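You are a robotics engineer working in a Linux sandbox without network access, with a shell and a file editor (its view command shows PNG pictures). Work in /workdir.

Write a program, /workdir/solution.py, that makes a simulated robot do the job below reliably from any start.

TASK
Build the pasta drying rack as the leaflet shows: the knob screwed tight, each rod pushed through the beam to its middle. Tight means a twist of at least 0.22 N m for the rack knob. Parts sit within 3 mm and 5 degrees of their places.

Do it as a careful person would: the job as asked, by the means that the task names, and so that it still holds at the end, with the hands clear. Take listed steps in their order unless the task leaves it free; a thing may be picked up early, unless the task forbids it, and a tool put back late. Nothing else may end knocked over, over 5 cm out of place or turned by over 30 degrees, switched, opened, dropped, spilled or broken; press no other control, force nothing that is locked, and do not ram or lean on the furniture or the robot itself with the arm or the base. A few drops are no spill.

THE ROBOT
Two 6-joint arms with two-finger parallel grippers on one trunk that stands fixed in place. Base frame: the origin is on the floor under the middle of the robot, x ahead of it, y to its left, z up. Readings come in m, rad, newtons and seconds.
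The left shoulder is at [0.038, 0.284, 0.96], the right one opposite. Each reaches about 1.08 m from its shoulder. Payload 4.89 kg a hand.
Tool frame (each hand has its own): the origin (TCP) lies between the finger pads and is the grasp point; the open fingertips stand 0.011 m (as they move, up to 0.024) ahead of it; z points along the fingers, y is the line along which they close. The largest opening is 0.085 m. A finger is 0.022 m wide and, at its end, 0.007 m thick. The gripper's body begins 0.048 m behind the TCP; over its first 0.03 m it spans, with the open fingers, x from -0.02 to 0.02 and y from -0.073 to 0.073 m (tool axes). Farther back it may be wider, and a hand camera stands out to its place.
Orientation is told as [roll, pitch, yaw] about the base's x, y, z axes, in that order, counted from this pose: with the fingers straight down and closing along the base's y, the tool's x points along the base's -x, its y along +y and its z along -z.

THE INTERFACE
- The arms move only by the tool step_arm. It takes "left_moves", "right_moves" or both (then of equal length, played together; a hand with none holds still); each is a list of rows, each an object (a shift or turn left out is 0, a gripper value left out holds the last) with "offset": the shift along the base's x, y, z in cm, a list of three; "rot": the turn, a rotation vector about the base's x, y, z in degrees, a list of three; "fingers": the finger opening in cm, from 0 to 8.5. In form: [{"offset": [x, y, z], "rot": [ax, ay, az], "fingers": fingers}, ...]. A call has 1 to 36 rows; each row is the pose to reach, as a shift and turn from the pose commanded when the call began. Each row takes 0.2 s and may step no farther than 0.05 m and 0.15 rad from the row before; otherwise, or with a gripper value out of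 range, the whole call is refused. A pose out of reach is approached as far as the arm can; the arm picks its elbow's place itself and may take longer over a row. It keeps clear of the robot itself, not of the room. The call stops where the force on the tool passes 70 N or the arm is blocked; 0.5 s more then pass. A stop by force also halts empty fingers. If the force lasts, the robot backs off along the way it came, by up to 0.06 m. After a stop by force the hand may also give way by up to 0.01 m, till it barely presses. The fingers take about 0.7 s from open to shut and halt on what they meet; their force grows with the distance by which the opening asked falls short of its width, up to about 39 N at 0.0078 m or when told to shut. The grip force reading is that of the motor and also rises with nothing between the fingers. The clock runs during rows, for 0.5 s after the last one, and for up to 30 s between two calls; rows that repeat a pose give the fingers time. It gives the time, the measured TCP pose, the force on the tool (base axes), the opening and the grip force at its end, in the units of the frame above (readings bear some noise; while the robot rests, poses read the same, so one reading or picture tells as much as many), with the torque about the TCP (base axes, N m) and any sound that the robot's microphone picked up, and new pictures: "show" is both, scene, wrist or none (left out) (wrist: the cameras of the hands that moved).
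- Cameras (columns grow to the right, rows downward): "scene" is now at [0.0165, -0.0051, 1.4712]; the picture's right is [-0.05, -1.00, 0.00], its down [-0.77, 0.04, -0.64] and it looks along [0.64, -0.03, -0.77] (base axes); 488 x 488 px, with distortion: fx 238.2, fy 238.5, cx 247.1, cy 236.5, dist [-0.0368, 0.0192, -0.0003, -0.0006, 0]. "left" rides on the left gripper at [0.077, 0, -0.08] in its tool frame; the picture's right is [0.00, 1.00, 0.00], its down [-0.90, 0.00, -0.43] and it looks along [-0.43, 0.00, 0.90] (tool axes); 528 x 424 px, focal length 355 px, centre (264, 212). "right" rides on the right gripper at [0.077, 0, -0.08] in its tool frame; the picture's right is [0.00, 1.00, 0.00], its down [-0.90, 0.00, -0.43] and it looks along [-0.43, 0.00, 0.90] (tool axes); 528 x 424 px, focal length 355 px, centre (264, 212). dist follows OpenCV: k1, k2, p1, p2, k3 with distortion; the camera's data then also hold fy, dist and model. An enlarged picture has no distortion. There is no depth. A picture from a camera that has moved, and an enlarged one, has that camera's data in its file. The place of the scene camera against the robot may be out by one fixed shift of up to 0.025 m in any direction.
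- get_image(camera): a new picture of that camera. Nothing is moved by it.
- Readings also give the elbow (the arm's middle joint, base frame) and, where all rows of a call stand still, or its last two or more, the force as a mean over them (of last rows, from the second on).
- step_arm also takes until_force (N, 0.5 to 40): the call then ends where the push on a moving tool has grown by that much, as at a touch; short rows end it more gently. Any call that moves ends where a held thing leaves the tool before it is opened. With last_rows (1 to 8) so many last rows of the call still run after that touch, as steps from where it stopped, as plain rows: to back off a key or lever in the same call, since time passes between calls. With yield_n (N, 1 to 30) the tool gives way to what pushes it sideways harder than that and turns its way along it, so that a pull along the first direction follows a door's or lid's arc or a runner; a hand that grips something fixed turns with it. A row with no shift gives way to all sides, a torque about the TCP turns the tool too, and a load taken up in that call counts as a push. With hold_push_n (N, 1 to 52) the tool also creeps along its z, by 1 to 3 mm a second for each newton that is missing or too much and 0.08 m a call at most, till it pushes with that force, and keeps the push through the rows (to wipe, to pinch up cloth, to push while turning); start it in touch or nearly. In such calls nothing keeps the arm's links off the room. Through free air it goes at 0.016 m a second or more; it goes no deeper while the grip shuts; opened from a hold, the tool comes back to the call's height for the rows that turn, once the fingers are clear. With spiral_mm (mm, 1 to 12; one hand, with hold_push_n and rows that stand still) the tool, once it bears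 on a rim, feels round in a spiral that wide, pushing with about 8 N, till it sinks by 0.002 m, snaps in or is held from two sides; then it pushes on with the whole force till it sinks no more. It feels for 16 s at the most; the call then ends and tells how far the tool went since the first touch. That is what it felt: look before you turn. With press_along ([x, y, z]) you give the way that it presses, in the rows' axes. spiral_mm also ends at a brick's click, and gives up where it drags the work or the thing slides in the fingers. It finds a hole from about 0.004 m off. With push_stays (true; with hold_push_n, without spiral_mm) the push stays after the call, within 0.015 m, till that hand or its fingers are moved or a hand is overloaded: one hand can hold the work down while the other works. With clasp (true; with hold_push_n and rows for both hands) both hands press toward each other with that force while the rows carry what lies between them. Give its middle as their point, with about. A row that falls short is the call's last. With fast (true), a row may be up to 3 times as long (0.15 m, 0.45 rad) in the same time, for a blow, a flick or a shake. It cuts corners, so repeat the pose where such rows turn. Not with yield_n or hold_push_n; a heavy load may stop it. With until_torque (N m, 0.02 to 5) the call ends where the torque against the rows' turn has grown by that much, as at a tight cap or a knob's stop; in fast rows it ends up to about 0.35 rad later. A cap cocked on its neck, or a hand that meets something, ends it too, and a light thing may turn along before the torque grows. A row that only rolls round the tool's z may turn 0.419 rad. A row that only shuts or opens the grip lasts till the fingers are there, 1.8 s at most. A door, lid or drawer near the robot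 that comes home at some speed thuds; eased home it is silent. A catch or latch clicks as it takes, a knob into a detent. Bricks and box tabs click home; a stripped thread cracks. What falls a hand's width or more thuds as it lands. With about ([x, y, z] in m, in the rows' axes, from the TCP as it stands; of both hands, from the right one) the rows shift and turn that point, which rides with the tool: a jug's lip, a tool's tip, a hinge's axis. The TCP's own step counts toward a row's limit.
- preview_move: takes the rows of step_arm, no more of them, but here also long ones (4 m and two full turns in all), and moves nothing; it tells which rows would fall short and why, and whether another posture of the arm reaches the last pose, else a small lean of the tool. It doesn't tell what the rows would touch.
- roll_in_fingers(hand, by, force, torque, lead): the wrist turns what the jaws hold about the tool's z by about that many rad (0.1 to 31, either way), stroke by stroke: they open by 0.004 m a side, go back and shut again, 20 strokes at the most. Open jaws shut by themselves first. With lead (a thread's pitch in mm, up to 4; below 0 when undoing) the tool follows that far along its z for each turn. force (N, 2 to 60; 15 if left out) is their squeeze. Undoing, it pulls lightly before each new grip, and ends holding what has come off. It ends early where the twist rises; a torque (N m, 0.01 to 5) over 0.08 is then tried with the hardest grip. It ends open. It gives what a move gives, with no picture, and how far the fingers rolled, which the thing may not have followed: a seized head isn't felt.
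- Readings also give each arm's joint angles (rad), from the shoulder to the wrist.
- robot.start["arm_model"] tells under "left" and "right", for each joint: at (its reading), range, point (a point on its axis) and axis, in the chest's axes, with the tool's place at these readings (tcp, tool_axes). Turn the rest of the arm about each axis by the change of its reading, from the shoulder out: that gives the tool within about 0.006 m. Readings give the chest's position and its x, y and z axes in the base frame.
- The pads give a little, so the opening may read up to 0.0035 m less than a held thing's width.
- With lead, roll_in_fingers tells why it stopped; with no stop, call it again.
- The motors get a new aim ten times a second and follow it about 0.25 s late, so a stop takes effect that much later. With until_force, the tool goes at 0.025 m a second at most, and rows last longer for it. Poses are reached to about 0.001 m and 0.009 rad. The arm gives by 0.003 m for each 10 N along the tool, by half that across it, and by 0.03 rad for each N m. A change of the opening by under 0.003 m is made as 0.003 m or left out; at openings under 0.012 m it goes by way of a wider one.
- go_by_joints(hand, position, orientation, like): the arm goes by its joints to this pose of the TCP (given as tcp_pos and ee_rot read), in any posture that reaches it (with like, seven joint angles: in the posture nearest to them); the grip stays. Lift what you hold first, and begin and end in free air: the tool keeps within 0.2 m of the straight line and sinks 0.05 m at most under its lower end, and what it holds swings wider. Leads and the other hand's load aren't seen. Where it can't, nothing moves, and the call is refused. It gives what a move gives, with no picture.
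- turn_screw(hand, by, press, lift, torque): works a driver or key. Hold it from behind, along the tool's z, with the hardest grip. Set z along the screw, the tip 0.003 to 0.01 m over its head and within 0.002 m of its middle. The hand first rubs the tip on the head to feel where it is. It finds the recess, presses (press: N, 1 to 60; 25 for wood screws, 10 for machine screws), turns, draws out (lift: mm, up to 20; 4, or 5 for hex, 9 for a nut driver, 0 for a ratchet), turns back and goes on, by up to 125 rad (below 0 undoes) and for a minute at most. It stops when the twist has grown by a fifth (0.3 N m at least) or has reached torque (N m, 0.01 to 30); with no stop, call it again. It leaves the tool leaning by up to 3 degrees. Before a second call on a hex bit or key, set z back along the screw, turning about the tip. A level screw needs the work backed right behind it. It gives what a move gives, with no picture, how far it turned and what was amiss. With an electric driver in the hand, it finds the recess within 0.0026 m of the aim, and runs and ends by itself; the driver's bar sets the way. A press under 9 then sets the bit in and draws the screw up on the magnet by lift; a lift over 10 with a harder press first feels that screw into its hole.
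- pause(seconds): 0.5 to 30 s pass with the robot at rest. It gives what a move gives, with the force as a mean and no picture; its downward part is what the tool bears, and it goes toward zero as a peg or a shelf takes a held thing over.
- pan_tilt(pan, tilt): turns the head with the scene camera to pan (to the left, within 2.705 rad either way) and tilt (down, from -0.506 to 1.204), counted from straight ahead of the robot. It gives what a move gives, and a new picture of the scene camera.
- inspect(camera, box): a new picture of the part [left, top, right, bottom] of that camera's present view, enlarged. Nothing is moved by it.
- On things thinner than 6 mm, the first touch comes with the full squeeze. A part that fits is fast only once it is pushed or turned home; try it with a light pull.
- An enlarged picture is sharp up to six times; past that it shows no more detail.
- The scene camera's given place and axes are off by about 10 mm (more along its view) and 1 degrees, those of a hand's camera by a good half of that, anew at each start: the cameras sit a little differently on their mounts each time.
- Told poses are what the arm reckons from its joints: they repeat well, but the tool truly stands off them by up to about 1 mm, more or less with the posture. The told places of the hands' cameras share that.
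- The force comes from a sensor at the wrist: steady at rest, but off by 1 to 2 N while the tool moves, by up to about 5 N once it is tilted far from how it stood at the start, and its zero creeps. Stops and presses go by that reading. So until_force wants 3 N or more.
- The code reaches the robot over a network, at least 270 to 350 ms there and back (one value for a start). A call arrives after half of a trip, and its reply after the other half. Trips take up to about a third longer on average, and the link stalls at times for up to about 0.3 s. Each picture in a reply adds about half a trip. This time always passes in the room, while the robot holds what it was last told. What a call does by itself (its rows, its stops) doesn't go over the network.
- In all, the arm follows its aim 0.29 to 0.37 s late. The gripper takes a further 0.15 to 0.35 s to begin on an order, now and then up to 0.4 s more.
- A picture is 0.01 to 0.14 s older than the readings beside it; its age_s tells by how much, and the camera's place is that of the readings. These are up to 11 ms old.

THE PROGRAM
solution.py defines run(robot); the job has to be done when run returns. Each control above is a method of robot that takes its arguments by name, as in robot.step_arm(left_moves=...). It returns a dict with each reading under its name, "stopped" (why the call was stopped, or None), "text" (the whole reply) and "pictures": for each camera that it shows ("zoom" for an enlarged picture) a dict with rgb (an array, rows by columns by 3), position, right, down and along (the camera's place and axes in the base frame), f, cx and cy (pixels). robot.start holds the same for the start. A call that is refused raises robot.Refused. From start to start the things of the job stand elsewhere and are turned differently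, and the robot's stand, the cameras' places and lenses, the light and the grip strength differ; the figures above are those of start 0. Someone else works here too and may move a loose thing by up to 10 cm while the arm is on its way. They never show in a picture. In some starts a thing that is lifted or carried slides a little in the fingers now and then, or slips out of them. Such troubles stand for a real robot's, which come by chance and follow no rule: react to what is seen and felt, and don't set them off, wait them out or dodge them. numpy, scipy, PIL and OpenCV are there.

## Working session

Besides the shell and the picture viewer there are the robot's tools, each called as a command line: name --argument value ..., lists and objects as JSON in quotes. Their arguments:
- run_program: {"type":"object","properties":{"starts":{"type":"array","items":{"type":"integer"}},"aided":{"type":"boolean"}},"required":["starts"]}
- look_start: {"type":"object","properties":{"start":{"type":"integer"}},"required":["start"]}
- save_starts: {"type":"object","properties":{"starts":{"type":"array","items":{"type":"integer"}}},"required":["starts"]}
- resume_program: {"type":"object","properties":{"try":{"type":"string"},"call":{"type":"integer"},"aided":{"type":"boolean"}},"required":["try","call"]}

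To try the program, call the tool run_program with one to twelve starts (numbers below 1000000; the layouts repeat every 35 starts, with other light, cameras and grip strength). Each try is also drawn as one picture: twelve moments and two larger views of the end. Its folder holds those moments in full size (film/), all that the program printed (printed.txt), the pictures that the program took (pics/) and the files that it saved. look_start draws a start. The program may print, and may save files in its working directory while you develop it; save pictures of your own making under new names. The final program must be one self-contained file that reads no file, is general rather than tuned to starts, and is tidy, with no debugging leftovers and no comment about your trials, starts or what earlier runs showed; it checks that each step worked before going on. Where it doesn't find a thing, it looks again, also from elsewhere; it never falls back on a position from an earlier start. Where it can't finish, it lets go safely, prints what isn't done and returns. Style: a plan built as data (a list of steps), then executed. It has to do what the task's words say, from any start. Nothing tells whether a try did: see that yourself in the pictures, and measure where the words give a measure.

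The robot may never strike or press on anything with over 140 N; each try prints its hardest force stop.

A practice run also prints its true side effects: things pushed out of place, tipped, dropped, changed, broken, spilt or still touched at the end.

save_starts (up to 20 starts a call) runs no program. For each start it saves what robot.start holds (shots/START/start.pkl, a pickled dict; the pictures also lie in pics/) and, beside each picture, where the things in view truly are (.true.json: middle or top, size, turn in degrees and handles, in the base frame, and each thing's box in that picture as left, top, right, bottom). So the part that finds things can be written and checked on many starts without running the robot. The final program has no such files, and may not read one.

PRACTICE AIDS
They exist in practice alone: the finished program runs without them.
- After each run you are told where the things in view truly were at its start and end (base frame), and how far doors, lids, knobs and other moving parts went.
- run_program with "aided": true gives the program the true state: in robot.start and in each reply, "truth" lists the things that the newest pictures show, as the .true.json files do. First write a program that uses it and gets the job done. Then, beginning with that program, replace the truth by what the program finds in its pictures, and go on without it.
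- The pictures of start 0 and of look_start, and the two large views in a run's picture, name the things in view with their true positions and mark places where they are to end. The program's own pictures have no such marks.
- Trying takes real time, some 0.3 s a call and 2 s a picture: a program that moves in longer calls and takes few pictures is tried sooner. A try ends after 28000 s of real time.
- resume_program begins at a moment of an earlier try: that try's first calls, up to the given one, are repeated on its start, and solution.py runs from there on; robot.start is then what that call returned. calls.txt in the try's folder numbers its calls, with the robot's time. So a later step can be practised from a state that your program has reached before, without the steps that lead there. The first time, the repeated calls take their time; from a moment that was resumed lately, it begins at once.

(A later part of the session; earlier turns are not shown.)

run_program --starts '[131,132,138,106,108,110,112,114,123,125,127,129]' --aided false

```text
start 131: the program ran to its end; ended at 1196 s after 456 calls; force stops 0; side effects: none; picture: runs/032_start131/film.png
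truly, at the start (base frame, m): pasta rack base middle [0.928, -0.051, 0.758], turned -13.0 degrees; rack post middle [0.904, 0.118, 0.752], turned -89.0 degrees; rack beam middle [0.908, 0.209, 0.755], turned -160.0 degrees; spacer ring middle [0.731, 0.283, 0.744], turned 0.0 degrees; drying rod middle [0.779, -0.307, 0.757], turned 2.0 degrees; drying rod middle [0.819, -0.306, 0.757], turned 2.0 degrees; drying rod middle [0.859, -0.305, 0.757], turned 2.0 degrees; drying rod middle [0.899, -0.303, 0.757], turned 2.0 degrees; drying rod middle [0.939, -0.302, 0.757], turned 2.0 degrees; drying rod middle [0.979, -0.301, 0.757], turned 2.0 degrees; rack knob middle [0.762, 0.356, 0.753], turned 2.0 degrees; rod rest middle [0.879, -0.304, 0.748], turned -88.0 degrees
truly, at the end (base frame, m): pasta rack base middle [0.781, 0.05, 0.758], turned 38.0 degrees; rack post middle [0.781, 0.05, 0.884], turned -142.0 degrees; rack beam middle [0.781, 0.05, 0.99], turned 128.0 degrees; spacer ring middle [0.781, 0.05, 1.009], turned 162.0 degrees; drying rod middle [0.855, -0.045, 0.991], turned -52.0 degrees; drying rod middle [0.831, -0.013, 0.991], turned -52.0 degrees; drying rod middle [0.757, 0.082, 0.991], turned -52.0 degrees; drying rod middle [0.806, 0.019, 0.991], turned -52.0 degrees; drying rod middle [0.733, 0.113, 0.991], turned -52.0 degrees; drying rod middle [0.708, 0.145, 0.991], turned 128.0 degrees; rack knob middle [0.781, 0.05, 1.027], turned -46.0 degrees
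set the base on the site: the base slipped out of the fingers
set the base on the site: the base slipped out of the fingers
put the spacer ring on the stud: the spacer ring slipped out of the fingers
The rack is built.

start 132: the program ran to its end; ended at 1172 s after 378 calls; force stops 0; side effects: none; picture: runs/032_start132/film.png
truly, at the start (base frame, m): pasta rack base middle [0.886, -0.067, 0.758], turned 164.0 degrees; rack post middle [0.871, 0.11, 0.752], turned -92.0 degrees; rack beam middle [0.856, 0.19, 0.755], turned -2.0 degrees; spacer ring middle [0.864, 0.311, 0.744], turned 155.0 degrees; drying rod middle [0.771, -0.393, 0.757], turned 20.0 degrees; drying rod middle [0.809, -0.379, 0.757], turned 20.0 degrees; drying rod middle [0.847, -0.366, 0.757], turned 20.0 degrees; drying rod middle [0.884, -0.352, 0.757], turned 20.0 degrees; drying rod middle [0.922, -0.338, 0.757], turned 20.0 degrees; drying rod middle [0.959, -0.324, 0.757], turned 20.0 degrees; rack knob middle [0.746, 0.331, 0.753], turned -139.0 degrees; rod rest middle [0.866, -0.358, 0.748], turned -70.0 degrees
truly, at the end (base frame, m): pasta rack base middle [0.886, -0.067, 0.758], turned 164.0 degrees; rack post middle [0.871, 0.11, 0.752], turned -92.0 degrees; rack beam middle [0.856, 0.19, 0.755], turned -2.0 degrees; spacer ring middle [0.864, 0.311, 0.744], turned 155.0 degrees; drying rod middle [0.771, -0.393, 0.757], turned 20.0 degrees; drying rod middle [0.809, -0.379, 0.757], turned 20.0 degrees; drying rod middle [0.847, -0.366, 0.757], turned 20.0 degrees; drying rod middle [0.884, -0.352, 0.757], turned 20.0 degrees; drying rod middle [0.922, -0.338, 0.757], turned 20.0 degrees; drying rod middle [0.959, -0.324, 0.757],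 turned 20.0 degrees; rack knob middle [0.746, 0.331, 0.753], turned -139.0 degrees
find the parts: not to be found: spacer ring
find the parts: not to be found: spacer ring
find the parts: not to be found: spacer ring
find the parts: not to be found: spacer ring
find the parts: not to be found: spacer ring
find the parts: not to be found: spacer ring
Not done: measure the table's height; stand the post in the socket; lay the beam on the post; put the spacer ring on the stud; screw the knob on; tighten the knob; push the first inner rod to its middle; push the second inner rod to its middle; push the first middle rod to its middle; push the second middle rod to its middle; push the first outer rod to its middle; push the second outer rod to its middle; check all rods; square the beam to the base; take the hands away

start 138: the program ran to its end; ended at 869 s after 304 calls; force stops 0; side effects: none; picture: runs/032_start138/film.png
truly, at the start (base frame, m): pasta rack base middle [0.902, 0.013, 0.758], turned -85.0 degrees; rack post middle [0.886, 0.16, 0.752], turned -95.0 degrees; rack beam middle [0.894, 0.249, 0.755], turned -15.0 degrees; spacer ring middle [0.895, 0.333, 0.744], turned -22.0 degrees; drying rod middle [0.782, -0.327, 0.757], turned 15.0 degrees; drying rod middle [0.82, -0.317, 0.757], turned 15.0 degrees; drying rod middle [0.859, -0.306, 0.757], turned 15.0 degrees; drying rod middle [0.898, -0.296, 0.757], turned 15.0 degrees; drying rod middle [0.936, -0.286, 0.757], turned 15.0 degrees; drying rod middle [0.975, -0.276, 0.757], turned 15.0 degrees; rack knob middle [0.742, 0.431, 0.753], turned 137.0 degrees; rod rest middle [0.879, -0.301, 0.748], turned -75.0 degrees
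truly, at the end (base frame, m): pasta rack base middle [0.819, 0.15, 0.758], turned -136.0 degrees; rack post middle [0.819, 0.15, 0.884], turned -136.0 degrees; rack beam middle [1.11, 0.394, 0.753], turned 89.0 degrees; drying rod middle [0.782, -0.327, 0.757], turned 15.0 degrees; drying rod middle [0.82, -0.317, 0.757], turned 15.0 degrees; drying rod middle [0.859, -0.306, 0.757], turned 15.0 degrees; drying rod middle [0.898, -0.296, 0.757], turned 15.0 degrees; drying rod middle [0.936, -0.286, 0.757], turned 15.0 degrees; drying rod middle [0.975, -0.276, 0.757], turned 15.0 degrees; rack knob middle [0.742, 0.431, 0.753], turned 137.0 degrees
lay the beam on the post: the beam isn't where it lay
lay the beam on the post: the beam slipped out of the fingers
set right what has fallen: the beam slipped out of the fingers
set right what has fallen: neither hand gets at the fallen beam
set right what has fallen: neither hand gets at the fallen beam
set right what has fallen: neither hand gets at the fallen beam
set right what has fallen: neither hand gets at the fallen beam
set right what has fallen: neither hand gets at the fallen beam
Not done: lay the beam on the post; put the spacer ring on the stud; screw the knob on; tighten the knob; push the first inner rod to its middle; push the second inner rod to its middle; push the first middle rod to its middle; push the second middle rod to its middle; push the first outer rod to its middle; push the second outer rod to its middle; check all rods; square the beam to the base; take the hands away

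start 106: the program ran to its end; ended at 1144 s after 426 calls; force stops 0; side effects: none; picture: runs/032_start106/film.png
truly, at the start (base frame, m): pasta rack base middle [0.904, -0.128, 0.758], turned 7.0 degrees; rack post middle [0.878, 0.055, 0.752], turned -88.0 degrees; rack beam middle [0.844, 0.122, 0.755], turned -5.0 degrees; spacer ring middle [0.763, 0.228, 0.744], turned -43.0 degrees; drying rod middle [0.808, -0.446, 0.757], turned 23.0 degrees; drying rod middle [0.845, -0.431, 0.757], turned 23.0 degrees; drying rod middle [0.882, -0.415, 0.757], turned 23.0 degrees; drying rod middle [0.919, -0.4, 0.757], turned 23.0 degrees; drying rod middle [0.956, -0.384, 0.757], turned 23.0 degrees; drying rod middle [0.993, -0.368, 0.757], turned 23.0 degrees; rack knob middle [0.862, 0.244, 0.753], turned -83.0 degrees; rod rest middle [0.901, -0.407, 0.748], turned -67.0 degrees
truly, at the end (base frame, m): pasta rack base middle [0.822, 0.151, 0.758], turned 45.0 degrees; rack post middle [0.822, 0.151, 0.884], turned -135.0 degrees; rack beam middle [0.822, 0.152, 0.99], turned -46.0 degrees; spacer ring middle [0.822, 0.151, 1.009], turned -74.0 degrees; drying rod middle [0.907, 0.067, 0.992], turned 135.0 degrees; drying rod middle [0.85, 0.124, 0.991], turned 135.0 degrees; drying rod middle [0.794, 0.181, 0.991], turned 135.0 degrees; drying rod middle [0.879, 0.095, 0.991], turned 135.0 degrees; drying rod middle [0.767, 0.21, 0.991], turned 135.0 degrees; drying rod middle [0.739, 0.238, 0.991], turned -45.0 degrees; rack knob middle [0.822, 0.151, 1.027], turned -116.0 degrees
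The rack is built.

start 108: the program ran to its end; ended at 1032 s after 380 calls; force stops 0; side effects: none; picture: runs/032_start108/film.png
truly, at the start (base frame, m): pasta rack base middle [0.821, -0.024, 0.758], turned 85.0 degrees; rack post middle [0.912, 0.132, 0.752], turned -79.0 degrees; rack beam middle [0.791, 0.391, 0.755], turned -5.0 degrees; spacer ring middle [0.905, 0.303, 0.744], turned -42.0 degrees; drying rod middle [0.751, -0.354, 0.757], turned 0.0 degrees; drying rod middle [0.791, -0.354, 0.757], turned 0.0 degrees; drying rod middle [0.831, -0.355, 0.757], turned 0.0 degrees; drying rod middle [0.871, -0.355, 0.757], turned 0.0 degrees; drying rod middle [0.911, -0.355, 0.757], turned 0.0 degrees; drying rod middle [0.951, -0.355, 0.757], turned 0.0 degrees; rack knob middle [0.794, 0.214, 0.753], turned -133.0 degrees; rod rest middle [0.851, -0.355, 0.748], turned -90.0 degrees
truly, at the end (base frame, m): pasta rack base middle [0.761, 0.06, 0.758], turned 135.0 degrees; rack post middle [0.761, 0.06, 0.884], turned -135.0 degrees; rack beam middle [0.761, 0.06, 0.99], turned -45.0 degrees; spacer ring middle [0.761, 0.06, 1.009], turned -58.0 degrees; drying rod middle [0.677, 0.147, 0.991], turned 135.0 degrees; drying rod middle [0.818, 0.004, 0.991], turned 135.0 degrees; drying rod middle [0.734, 0.089, 0.991], turned 135.0 degrees; drying rod middle [0.79, 0.033, 0.991], turned 135.0 degrees; drying rod middle [0.706, 0.118, 0.991], turned -45.0 degrees; drying rod middle [0.846, -0.024, 0.991], turned -46.0 degrees; rack knob middle [0.761, 0.06, 1.027], turned -164.0 degrees
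The rack is built.

start 110: the program ran to its end; ended at 1024 s after 393 calls; force stops 0; side effects: none; picture: runs/032_start110/film.png
truly, at the start (base frame, m): pasta rack base middle [0.9, -0.06, 0.758], turned -95.0 degrees; rack post middle [0.858, 0.1, 0.752], turned -90.0 degrees; rack beam middle [0.904, 0.292, 0.755], turned -97.0 degrees; spacer ring middle [0.666, 0.242, 0.744], turned 52.0 degrees; drying rod middle [0.73, -0.355, 0.757], turned -7.0 degrees; drying rod middle [0.77, -0.36, 0.757], turned -7.0 degrees; drying rod middle [0.809, -0.365, 0.757], turned -7.0 degrees; drying rod middle [0.849, -0.369, 0.757], turned -7.0 degrees; drying rod middle [0.889, -0.374, 0.757], turned -7.0 degrees; drying rod middle [0.929, -0.379, 0.757], turned -7.0 degrees; rack knob middle [0.723, -0.02, 0.753], turned 35.0 degrees; rod rest middle [0.83, -0.367, 0.748], turned -97.0 degrees
truly, at the end (base frame, m): pasta rack base middle [0.761, 0.061, 0.758], turned -45.0 degrees; rack post middle [0.761, 0.061, 0.884], turned -135.0 degrees; rack beam middle [0.761, 0.061, 0.99], turned 135.0 degrees; spacer ring middle [0.761, 0.061, 1.009], turned 38.0 degrees; drying rod middle [0.845, -0.024, 0.991], turned -45.0 degrees; drying rod middle [0.706, 0.118, 0.991], turned -45.0 degrees; drying rod middle [0.817, 0.004, 0.991], turned -45.0 degrees; drying rod middle [0.734, 0.09, 0.991], turned -45.0 degrees; drying rod middle [0.789, 0.033, 0.991], turned -45.0 degrees; drying rod middle [0.678, 0.147, 0.991], turned 135.0 degrees; rack knob middle [0.761, 0.061, 1.027], turned 14.0 degrees
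The rack is built.

start 112: the program ran to its end; ended at 1050 s after 400 calls; force stops 0; side effects: none; picture: runs/032_start112/film.png
truly, at the start (base frame, m): pasta rack base middle [0.857, -0.112, 0.758], turned 65.0 degrees; rack post middle [0.968, 0.045, 0.752], turned -90.0 degrees; rack beam middle [1.027, 0.238, 0.755], turned 80.0 degrees; spacer ring middle [0.843, 0.264, 0.744], turned -118.0 degrees; drying rod middle [0.723, -0.416, 0.757], turned -1.0 degrees; drying rod middle [0.763, -0.416, 0.757], turned -1.0 degrees; drying rod middle [0.803, -0.417, 0.757], turned -1.0 degrees; drying rod middle [0.843, -0.418, 0.757], turned -1.0 degrees; drying rod middle [0.883, -0.418, 0.757], turned -1.0 degrees; drying rod middle [0.923, -0.419, 0.757], turned -1.0 degrees; rack knob middle [0.744, 0.15, 0.753], turned -148.0 degrees; rod rest middle [0.823, -0.417, 0.748], turned -91.0 degrees
truly, at the end (base frame, m): pasta rack base middle [0.806, 0.107, 0.758], turned 35.0 degrees; rack post middle [0.806, 0.106, 0.884], turned -145.0 degrees; rack beam middle [0.805, 0.106, 0.99], turned -55.0 degrees; spacer ring middle [0.805, 0.106, 1.009], turned -159.0 degrees; drying rod middle [0.874, 0.007, 0.991], turned 124.0 degrees; drying rod middle [0.76, 0.172, 0.991], turned 125.0 degrees; drying rod middle [0.851, 0.04, 0.991], turned 125.0 degrees; drying rod middle [0.782, 0.139, 0.991], turned 125.0 degrees; drying rod middle [0.828, 0.073, 0.991], turned 125.0 degrees; drying rod middle [0.738, 0.205, 0.991], turned -55.0 degrees; rack knob middle [0.806, 0.106, 1.027], turned -179.0 degrees
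set the base on the site: the base isn't where it lay
The rack is built.

start 114: the program ran to its end; ended at 1086 s after 399 calls; force stops 0; side effects: none; picture: runs/032_start114/film.png
truly, at the start (base frame, m): pasta rack base middle [0.778, -0.047, 0.758], turned 70.0 degrees; rack post middle [0.832, 0.109, 0.752], turned -93.0 degrees; rack beam middle [0.837, 0.164, 0.755], turned 0.0 degrees; drying rod middle [0.693, -0.322, 0.757], turned 4.0 degrees; drying rod middle [0.733, -0.319, 0.757], turned 4.0 degrees; drying rod middle [0.773, -0.317, 0.757], turned 4.0 degrees; drying rod middle [0.813, -0.314, 0.757], turned 4.0 degrees; drying rod middle [0.853, -0.312, 0.757], turned 4.0 degrees; drying rod middle [0.893, -0.309, 0.757], turned 4.0 degrees; rack knob middle [0.76, 0.335, 0.753], turned -28.0 degrees; rod rest middle [0.793, -0.315, 0.748], turned -86.0 degrees
truly, at the end (base frame, m): pasta rack base middle [0.761, 0.061, 0.758], turned 45.0 degrees; rack post middle [0.761, 0.061, 0.884], turned -135.0 degrees; rack beam middle [0.76, 0.061, 0.99], turned -45.0 degrees; spacer ring middle [0.761, 0.06, 1.009], turned 6.0 degrees; drying rod middle [0.845, -0.024, 0.991], turned -45.0 degrees; drying rod middle [0.704, 0.118, 0.991], turned -45.0 degrees; drying rod middle [0.817, 0.005, 0.991], turned 135.0 degrees; drying rod middle [0.733, 0.09, 0.991], turned 135.0 degrees; drying rod middle [0.789, 0.032, 0.991], turned 135.0 degrees; drying rod middle [0.677, 0.147, 0.991], turned 135.0 degrees; rack knob middle [0.761, 0.061, 1.027], turned -64.0 degrees
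stand the post in the socket: the post slipped out of the fingers
The rack is built.

start 123: the program ran to its end; ended at 1359 s after 485 calls; force stops 0; side effects: none; picture: runs/032_start123/film.png
truly, at the start (base frame, m): pasta rack base middle [0.913, -0.154, 0.758], turned 158.0 degrees; rack post middle [0.875, 0.001, 0.752], turned -89.0 degrees; rack beam middle [0.94, 0.096, 0.755], turned 0.0 degrees; spacer ring middle [0.766, 0.051, 0.744], turned 162.0 degrees; drying rod middle [0.753, -0.483, 0.757], turned 22.0 degrees; drying rod middle [0.79, -0.468, 0.757], turned 22.0 degrees; drying rod middle [0.827, -0.453, 0.757], turned 22.0 degrees; drying rod middle [0.864, -0.438, 0.757], turned 22.0 degrees; drying rod middle [0.901, -0.422, 0.757], turned 22.0 degrees; drying rod middle [0.938, -0.407, 0.757], turned 22.0 degrees; rack knob middle [0.895, 0.268, 0.753], turned 72.0 degrees; rod rest middle [0.846, -0.445, 0.748], turned -68.0 degrees
truly, at the end (base frame, m): pasta rack base middle [0.821, 0.151, 0.758], turned -135.0 degrees; rack post middle [0.822, 0.151, 0.884], turned -135.0 degrees; rack beam middle [0.822, 0.15, 0.99], turned -45.0 degrees; spacer ring middle [0.822, 0.15, 1.009], turned 127.0 degrees; drying rod middle [0.907, 0.066, 0.991], turned 135.0 degrees; drying rod middle [0.849, 0.121, 0.991], turned 134.0 degrees; drying rod middle [0.793, 0.179, 0.991], turned -45.0 degrees; drying rod middle [0.878, 0.093, 0.991], turned -45.0 degrees; drying rod middle [0.765, 0.207, 0.991], turned 135.0 degrees; drying rod middle [0.736, 0.235, 0.991], turned 136.0 degrees; rack knob middle [0.822, 0.151, 1.027], turned 22.0 degrees
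push the second inner rod to its middle: the rod has turned too far in the fingers
push the second outer rod to its middle: the fingers met something on their way to the rod
The rack is built.

start 125: the program ran to its end; ended at 1029 s after 387 calls; force stops 0; side effects: none; picture: runs/032_start125/film.png
truly, at the start (base frame, m): pasta rack base middle [0.897, -0.094, 0.758], turned -76.0 degrees; rack post middle [0.891, 0.08, 0.752], turned -99.0 degrees; rack beam middle [0.869, 0.165, 0.755], turned 4.0 degrees; spacer ring middle [0.704, 0.281, 0.744], turned -81.0 degrees; drying rod middle [0.75, -0.426, 0.757], turned 5.0 degrees; drying rod middle [0.79, -0.423, 0.757], turned 5.0 degrees; drying rod middle [0.83, -0.419, 0.757], turned 5.0 degrees; drying rod middle [0.87, -0.415, 0.757], turned 5.0 degrees; drying rod middle [0.91, -0.412, 0.757], turned 5.0 degrees; drying rod middle [0.95, -0.408, 0.757], turned 5.0 degrees; rack knob middle [0.883, 0.28, 0.753], turned -141.0 degrees; rod rest middle [0.851, -0.417, 0.748], turned -85.0 degrees
truly, at the end (base frame, m): pasta rack base middle [0.76, 0.06, 0.758], turned -45.0 degrees; rack post middle [0.76, 0.06, 0.884], turned -135.0 degrees; rack beam middle [0.76, 0.06, 0.99], turned -45.0 degrees; spacer ring middle [0.759, 0.06, 1.009], turned -95.0 degrees; drying rod middle [0.846, -0.024, 0.991], turned 135.0 degrees; drying rod middle [0.788, 0.032, 0.991], turned 135.0 degrees; drying rod middle [0.732, 0.088, 0.991], turned 135.0 degrees; drying rod middle [0.816, 0.004, 0.991], turned 135.0 degrees; drying rod middle [0.704, 0.118, 0.991], turned 135.0 degrees; drying rod middle [0.676, 0.146, 0.991], turned -45.0 degrees; rack knob middle [0.76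, 0.06, 1.027], turned -178.0 degrees
The rack is built.

start 127: the program ran to its end; ended at 1138 s after 420 calls; force stops 0; side effects: none; picture: runs/032_start127/film.png
truly, at the start (base frame, m): pasta rack base middle [0.9, -0.126, 0.758], turned -79.0 degrees; rack post middle [0.806, 0.022, 0.752], turned -91.0 degrees; rack beam middle [0.835, 0.283, 0.755], turned -13.0 degrees; spacer ring middle [0.806, 0.085, 0.744], turned -2.0 degrees; drying rod middle [0.72, -0.448, 0.757], turned 15.0 degrees; drying rod middle [0.758, -0.437, 0.757], turned 15.0 degrees; drying rod middle [0.797, -0.427, 0.757], turned 15.0 degrees; drying rod middle [0.836, -0.417, 0.757], turned 15.0 degrees; drying rod middle [0.874, -0.407, 0.757], turned 15.0 degrees; drying rod middle [0.913, -0.397, 0.757], turned 15.0 degrees; rack knob middle [0.685, 0.164, 0.753], turned -156.0 degrees; rod rest middle [0.817, -0.422, 0.748], turned -75.0 degrees
truly, at the end (base frame, m): pasta rack base middle [0.76, 0.061, 0.758], turned -45.0 degrees; rack post middle [0.76, 0.06, 0.884], turned -135.0 degrees; rack beam middle [0.76, 0.06, 0.99], turned -45.0 degrees; spacer ring middle [0.76, 0.06, 1.009], turned -2.0 degrees; drying rod middle [0.845, -0.025, 0.991], turned 134.0 degrees; drying rod middle [0.788, 0.032, 0.991], turned 135.0 degrees; drying rod middle [0.731, 0.089, 0.991], turned 135.0 degrees; drying rod middle [0.817, 0.004, 0.991], turned 134.0 degrees; drying rod middle [0.704, 0.118, 0.991], turned 135.0 degrees; drying rod middle [0.676, 0.146, 0.991], turned -46.0 degrees; rack knob middle [0.76, 0.06, 1.027], turned 169.0 degrees
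The rack is built.

start 129: the program ran to its end; ended at 988 s after 369 calls; force stops 0; side effects: none; picture: runs/032_start129/film.png
truly, at the start (base frame, m): pasta rack base middle [0.909, 0.034, 0.758], turned 25.0 degrees; rack post middle [0.84, 0.195, 0.752], turned -88.0 degrees; rack beam middle [0.885, 0.445, 0.755], turned -112.0 degrees; spacer ring middle [0.702, 0.247, 0.744], turned 117.0 degrees; drying rod middle [0.698, -0.287, 0.757], turned 16.0 degrees; drying rod middle [0.736, -0.276, 0.757], turned 16.0 degrees; drying rod middle [0.774, -0.265, 0.757], turned 16.0 degrees; drying rod middle [0.813, -0.253, 0.757], turned 16.0 degrees; drying rod middle [0.851, -0.242, 0.757], turned 16.0 degrees; drying rod middle [0.89, -0.231, 0.757], turned 16.0 degrees; rack knob middle [0.693, 0.363, 0.753], turned 30.0 degrees; rod rest middle [0.794, -0.259, 0.748], turned -74.0 degrees
truly, at the end (base frame, m): pasta rack base middle [0.76, 0.058, 0.758], turned 45.0 degrees; rack post middle [0.76, 0.058, 0.884], turned -135.0 degrees; rack beam middle [0.759, 0.058, 0.99], turned 135.0 degrees; spacer ring middle [0.76, 0.058, 1.009], turned 103.0 degrees; drying rod middle [0.844, -0.027, 0.991], turned -45.0 degrees; drying rod middle [0.788, 0.03, 0.991], turned 135.0 degrees; drying rod middle [0.704, 0.116, 0.991], turned -46.0 degrees; drying rod middle [0.817, 0.001, 0.991], turned -46.0 degrees; drying rod middle [0.733, 0.087, 0.991], turned -45.0 degrees; drying rod middle [0.676, 0.144, 0.991], turned 134.0 degrees; rack knob middle [0.76, 0.058, 1.027], turned -5.0 degrees
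The rack is built.
```

```bash
cd /workdir; cp solution.py sol_clean_032.py; ls runs | tail -15; cat runs/032_start132/printed.txt; ls runs/032_start132/pics | head -80; cat runs/032_start132/calls.txt | head -60
```

```text
031_start32
031_start33
031_start34
032_start106
032_start108
032_start110
032_start112
032_start114
032_start123
032_start125
032_start127
032_start129
032_start131
032_start132
032_start138
find the parts: not to be found: spacer ring
find the parts: not to be found: spacer ring
find the parts: not to be found: spacer ring
find the parts: not to be found: spacer ring
find the parts: not to be found: spacer ring
find the parts: not to be found: spacer ring
Not done: measure the table's height; stand the post in the socket; lay the beam on the post; put the spacer ring on the stud; screw the knob on; tighten the knob; push the first inner rod to its middle; push the second inner rod to its middle; push the first middle rod to its middle; push the second middle rod to its middle; push the first outer rod to its middle; push the second outer rod to its middle; check all rods; square the beam to the base; take the hands away
000_left.json
000_left.png
000_right.json
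000_right.png
000_scene.json
000_scene.png
005_left.json
005_left.png
008_zoom.json
008_zoom.png
010_zoom.json
010_zoom.png
013_left.json
013_left.png
018_right.json
018_right.png
021_zoom.json
021_zoom.png
023_zoom.json
023_zoom.png
026_right.json
026_right.png
028_right.json
028_right.png
032_left.json
032_left.png
035_left.json
035_left.png
038_zoom.json
038_zoom.png
040_zoom.json
040_zoom.png
044_zoom.json
044_zoom.png
050_zoom.json
050_zoom.png
054_zoom.json
054_zoom.png
057_zoom.json
057_zoom.png
061_zoom.json
061_zoom.png
067_zoom.json
067_zoom.png
070_left.json
070_left.png
072_left.json
072_left.png
076_right.json
076_right.png
078_right.json
078_right.png
081_zoom.json
081_zoom.png
083_zoom.json
083_zoom.png
086_zoom.json
086_zoom.png
088_zoom.json
088_zoom.png
091_zoom.json
091_zoom.png
093_zoom.json
093_zoom.png
096_zoom.json
096_zoom.png
098_zoom.json
098_zoom.png
101_right.json
101_right.png
104_left.json
104_left.png
107_left.json
107_left.png
112_zoom.json
112_zoom.png
117_zoom.json
117_zoom.png
122_zoom.json
122_zoom.png
1 3.3 s step_arm
2 7.3 s step_arm
3 10.2 s step_arm
4 10.5 s get_image
5 13.7 s step_arm
6 14.0 s inspect
7 17.1 s step_arm
8 17.4 s inspect
9 20.8 s step_arm
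10 21.2 s get_image
11 25.1 s step_arm
12 28.6 s step_arm
13 31.4 s step_arm
14 31.8 s get_image
15 34.8 s step_arm
16 35.1 s inspect
17 38.1 s step_arm
18 38.5 s inspect
19 41.8 s step_arm
20 42.2 s get_image
21 46.1 s step_arm
22 46.5 s get_image
23 50.5 s step_arm
24 54.4 s step_arm
25 54.8 s get_image
26 58.4 s step_arm
27 58.7 s get_image
28 68.3 s step_arm
29 68.6 s inspect
30 71.8 s step_arm
31 72.2 s inspect
32 82.3 s step_arm
33 84.6 s step_arm
34 84.9 s inspect
35 91.8 s step_arm
36 98.0 s step_arm
37 99.7 s step_arm
38 100.0 s inspect
39 110.4 s step_arm
40 112.8 s step_arm
41 113.2 s inspect
42 116.4 s step_arm
43 116.7 s inspect
44 126.9 s step_arm
45 128.8 s step_arm
46 129.2 s inspect
47 136.1 s step_arm
48 142.4 s step_arm
49 144.0 s step_arm
50 144.3 s inspect
51 154.5 s step_arm
52 154.9 s get_image
53 158.1 s step_arm
54 158.4 s get_image
55 162.7 s step_arm
56 166.3 s step_arm
57 166.7 s get_image
58 170.1 s step_arm
59 170.5 s get_image
60 175.2 s step_arm
```

```bash
cd /workdir/dev; wc -l *.py | tail -80; cat cl.py; cat vl.py; cat pm.py
```

```text
   114 d_arm.py
    56 devlib.py
    69 dry.py
   235 e_hand.py
     9 ed.py
   173 f_find.py
   399 g_bench.py
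   647 h_steps.py
    37 kin.py
    42 lib0.py
    48 lib1.py
    23 lint.py
    10 mont.py
    11 pm.py
    29 t_cal.py
    19 t_d1.py
    15 t_d2.py
    25 t_d3.py
    24 t_d4.py
    58 t_dims.py
     6 t_dryx.py
     8 t_edge.py
    17 t_edge2.py
    11 t_end.py
    11 t_f2.py
    10 t_f3.py
    14 t_f4.py
    18 t_far.py
    10 t_far2.py
    34 t_find.py
    53 t_fing.py
    20 t_hold.py
    12 t_ik.py
    19 t_k1.py
    18 t_lay.py
    18 t_leaf.py
    12 t_none.py
    17 t_p1.py
    45 t_p2.py
    19 t_ph.py
    28 t_ph2.py
    26 t_ph3.py
    19 t_ph4.py
    21 t_ph5.py
    23 t_r1.py
    21 t_r10.py
    16 t_r11.py
    13 t_r2.py
     3 t_r3.py
     6 t_r4.py
    21 t_r5.py
    20 t_r6.py
    22 t_r7.py
    22 t_r8.py
    23 t_r9.py
    20 t_reach.py
    19 t_reach2.py
    29 t_rod.py
    17 t_s1.py
    29 t_s2.py
    13 t_skew.py
    23 t_slide.py
    17 t_snap.py
    16 t_sp.py
    10 t_sq.py
    11 t_stat.py
    19 t_sus.py
    38 t_sus2.py
    27 t_swing.py
    19 t_top.py
     6 t_v.py
    28 vl.py
    36 x_drop.py
   291 x_exp1.py
    85 x_far.py
     1 x_keys.py
   139 x_log.py
     3 x_run.py
    15 x_survey.py
  4213 total
"""views from the pictures of a clean run"""
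from vl import *
import json
from PIL import Image
def pic(run,name):
    p=f'/workdir/runs/{run}/pics/{name}'; d=json.load(open(p+'.json')); d['rgb']=np.array(Image.open(p+'.png').convert('RGB')); return d
def names(run): return sorted(os.path.basename(p)[:-4] for p in glob.glob(f'/workdir/runs/{run}/pics/*.png'))
def mounts(run):
    c=f'/tmp/mounts_{run}.pkl'
    if not os.path.exists(c):
        n=names(run)[3:]
        pickle.dump({s:find_mount([(pic(run,q),o) for q,o in zip(n[k:k+4],(0.06,0.04,0.025,0.085))])[0] for s,k in(('left',0),('right',4))},open(c,'wb'))
    return pickle.load(open(c,'rb'))
def cv(run,name,side,opening=OPEN):
    d=pic(run,name); tool=camera_pose(d)@inv(NOMINAL_MOUNT)
    return View(d,tool@mounts(run)[side],tool,placed(tool,finger_screens(opening)))
"""loads the program's names and saved views"""
import sys,os,pickle,time,glob
G=globals(); exec(compile(''.join(open(f'/workdir/dev/{f}.py').read() for f in 'a_geom b_vision c_parts d_arm e_hand f_find g_bench h_steps'.split()),'sol','exec'),G)
np.set_printoptions(precision=3,suppress=True,linewidth=170)
KN={k.name:k for k in KINDS}
def load(p):
    d=pickle.load(open(p if p.startswith('/') else '/workdir/runs/'+p,'rb'))
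    v=View(dict(rgb=cv2.imdecode(d['png'],1),f=d['f'],cx=d['cx'],cy=d['cy']),d['camera'],d['tool'],placed(d['tool'],finger_screens(d['opening'])))
    return v,d
def P6(T): return '%s %s'%(np.round(T[:3,3]*1000,1),np.round(np.degrees(rotvec(T)),1))
def show(view,items=(),scale=1.5):
    img=cv2.resize(view.rgb.clip(0,255).astype(np.uint8),None,fx=scale,fy=scale,interpolation=cv2.INTER_CUBIC)
    for (o,f),col in zip(items,[(255,0,255),(0,255,255),(255,0,0),(0,0,255)]*9):
        for p in visible_outline(view,o,f)[1]:
            cv2.circle(img,tuple(int(k) for k in np.round(((p+0.5)*scale-0.5)*8)),7,col,-1,cv2.LINE_AA,3)
    return img
def save(imgs,cols=2,name='/workdir/pics/m.png'):
    imgs=list(imgs); imgs+=[imgs[0]*0]*(-len(imgs)%cols)
    cv2.imwrite(name,np.vstack([np.hstack(imgs[k:k+cols]) for k in range(0,len(imgs),cols)])[...,::-1])
def bench_at(p):
    st=pickle.load(open('/workdir/runs/'+p,'rb'))
    class R: start=st['readings']
    b=Bench(R); b.top,b.edges,b.back,b.rack=(st[k] for k in('top','edges','back','rack'))
    b.built,b.loose=[SEATS[k] for k in st['built']],[Thing(KN[n],q) for n,q in st['loose']]
    for s,h in b.hands.items():
        h.__dict__.update(st['hands'][s]); h.held=KN.get(h.held)
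        if h.lens: h.lens['rgb']=np.zeros(h.lens['rgb'],np.uint8)
    return b
import sys,pickle
from PIL import Image, ImageDraw
out=sys.argv[1]; cols=int(sys.argv[2]); sc=float(sys.argv[3]); fs=sys.argv[4:]
ims=[Image.fromarray(pickle.load(open(f,'rb'))['pic']['rgb']) if f.endswith('pkl') else Image.open(f).convert('RGB') for f in fs]
ims=[i.resize((int(i.size[0]*sc),int(i.size[1]*sc)),Image.LANCZOS) for i in ims]
w=max(i.size[0] for i in ims); h=max(i.size[1] for i in ims)
M=Image.new('RGB',(w*cols,h*((len(ims)+cols-1)//cols)))
for k,i in enumerate(ims):
    ImageDraw.Draw(i).text((2,2),fs[k].split('/')[-1],fill=(255,0,255))
    M.paste(i,((k%cols)*w,(k//cols)*h))
M.save(out)
```

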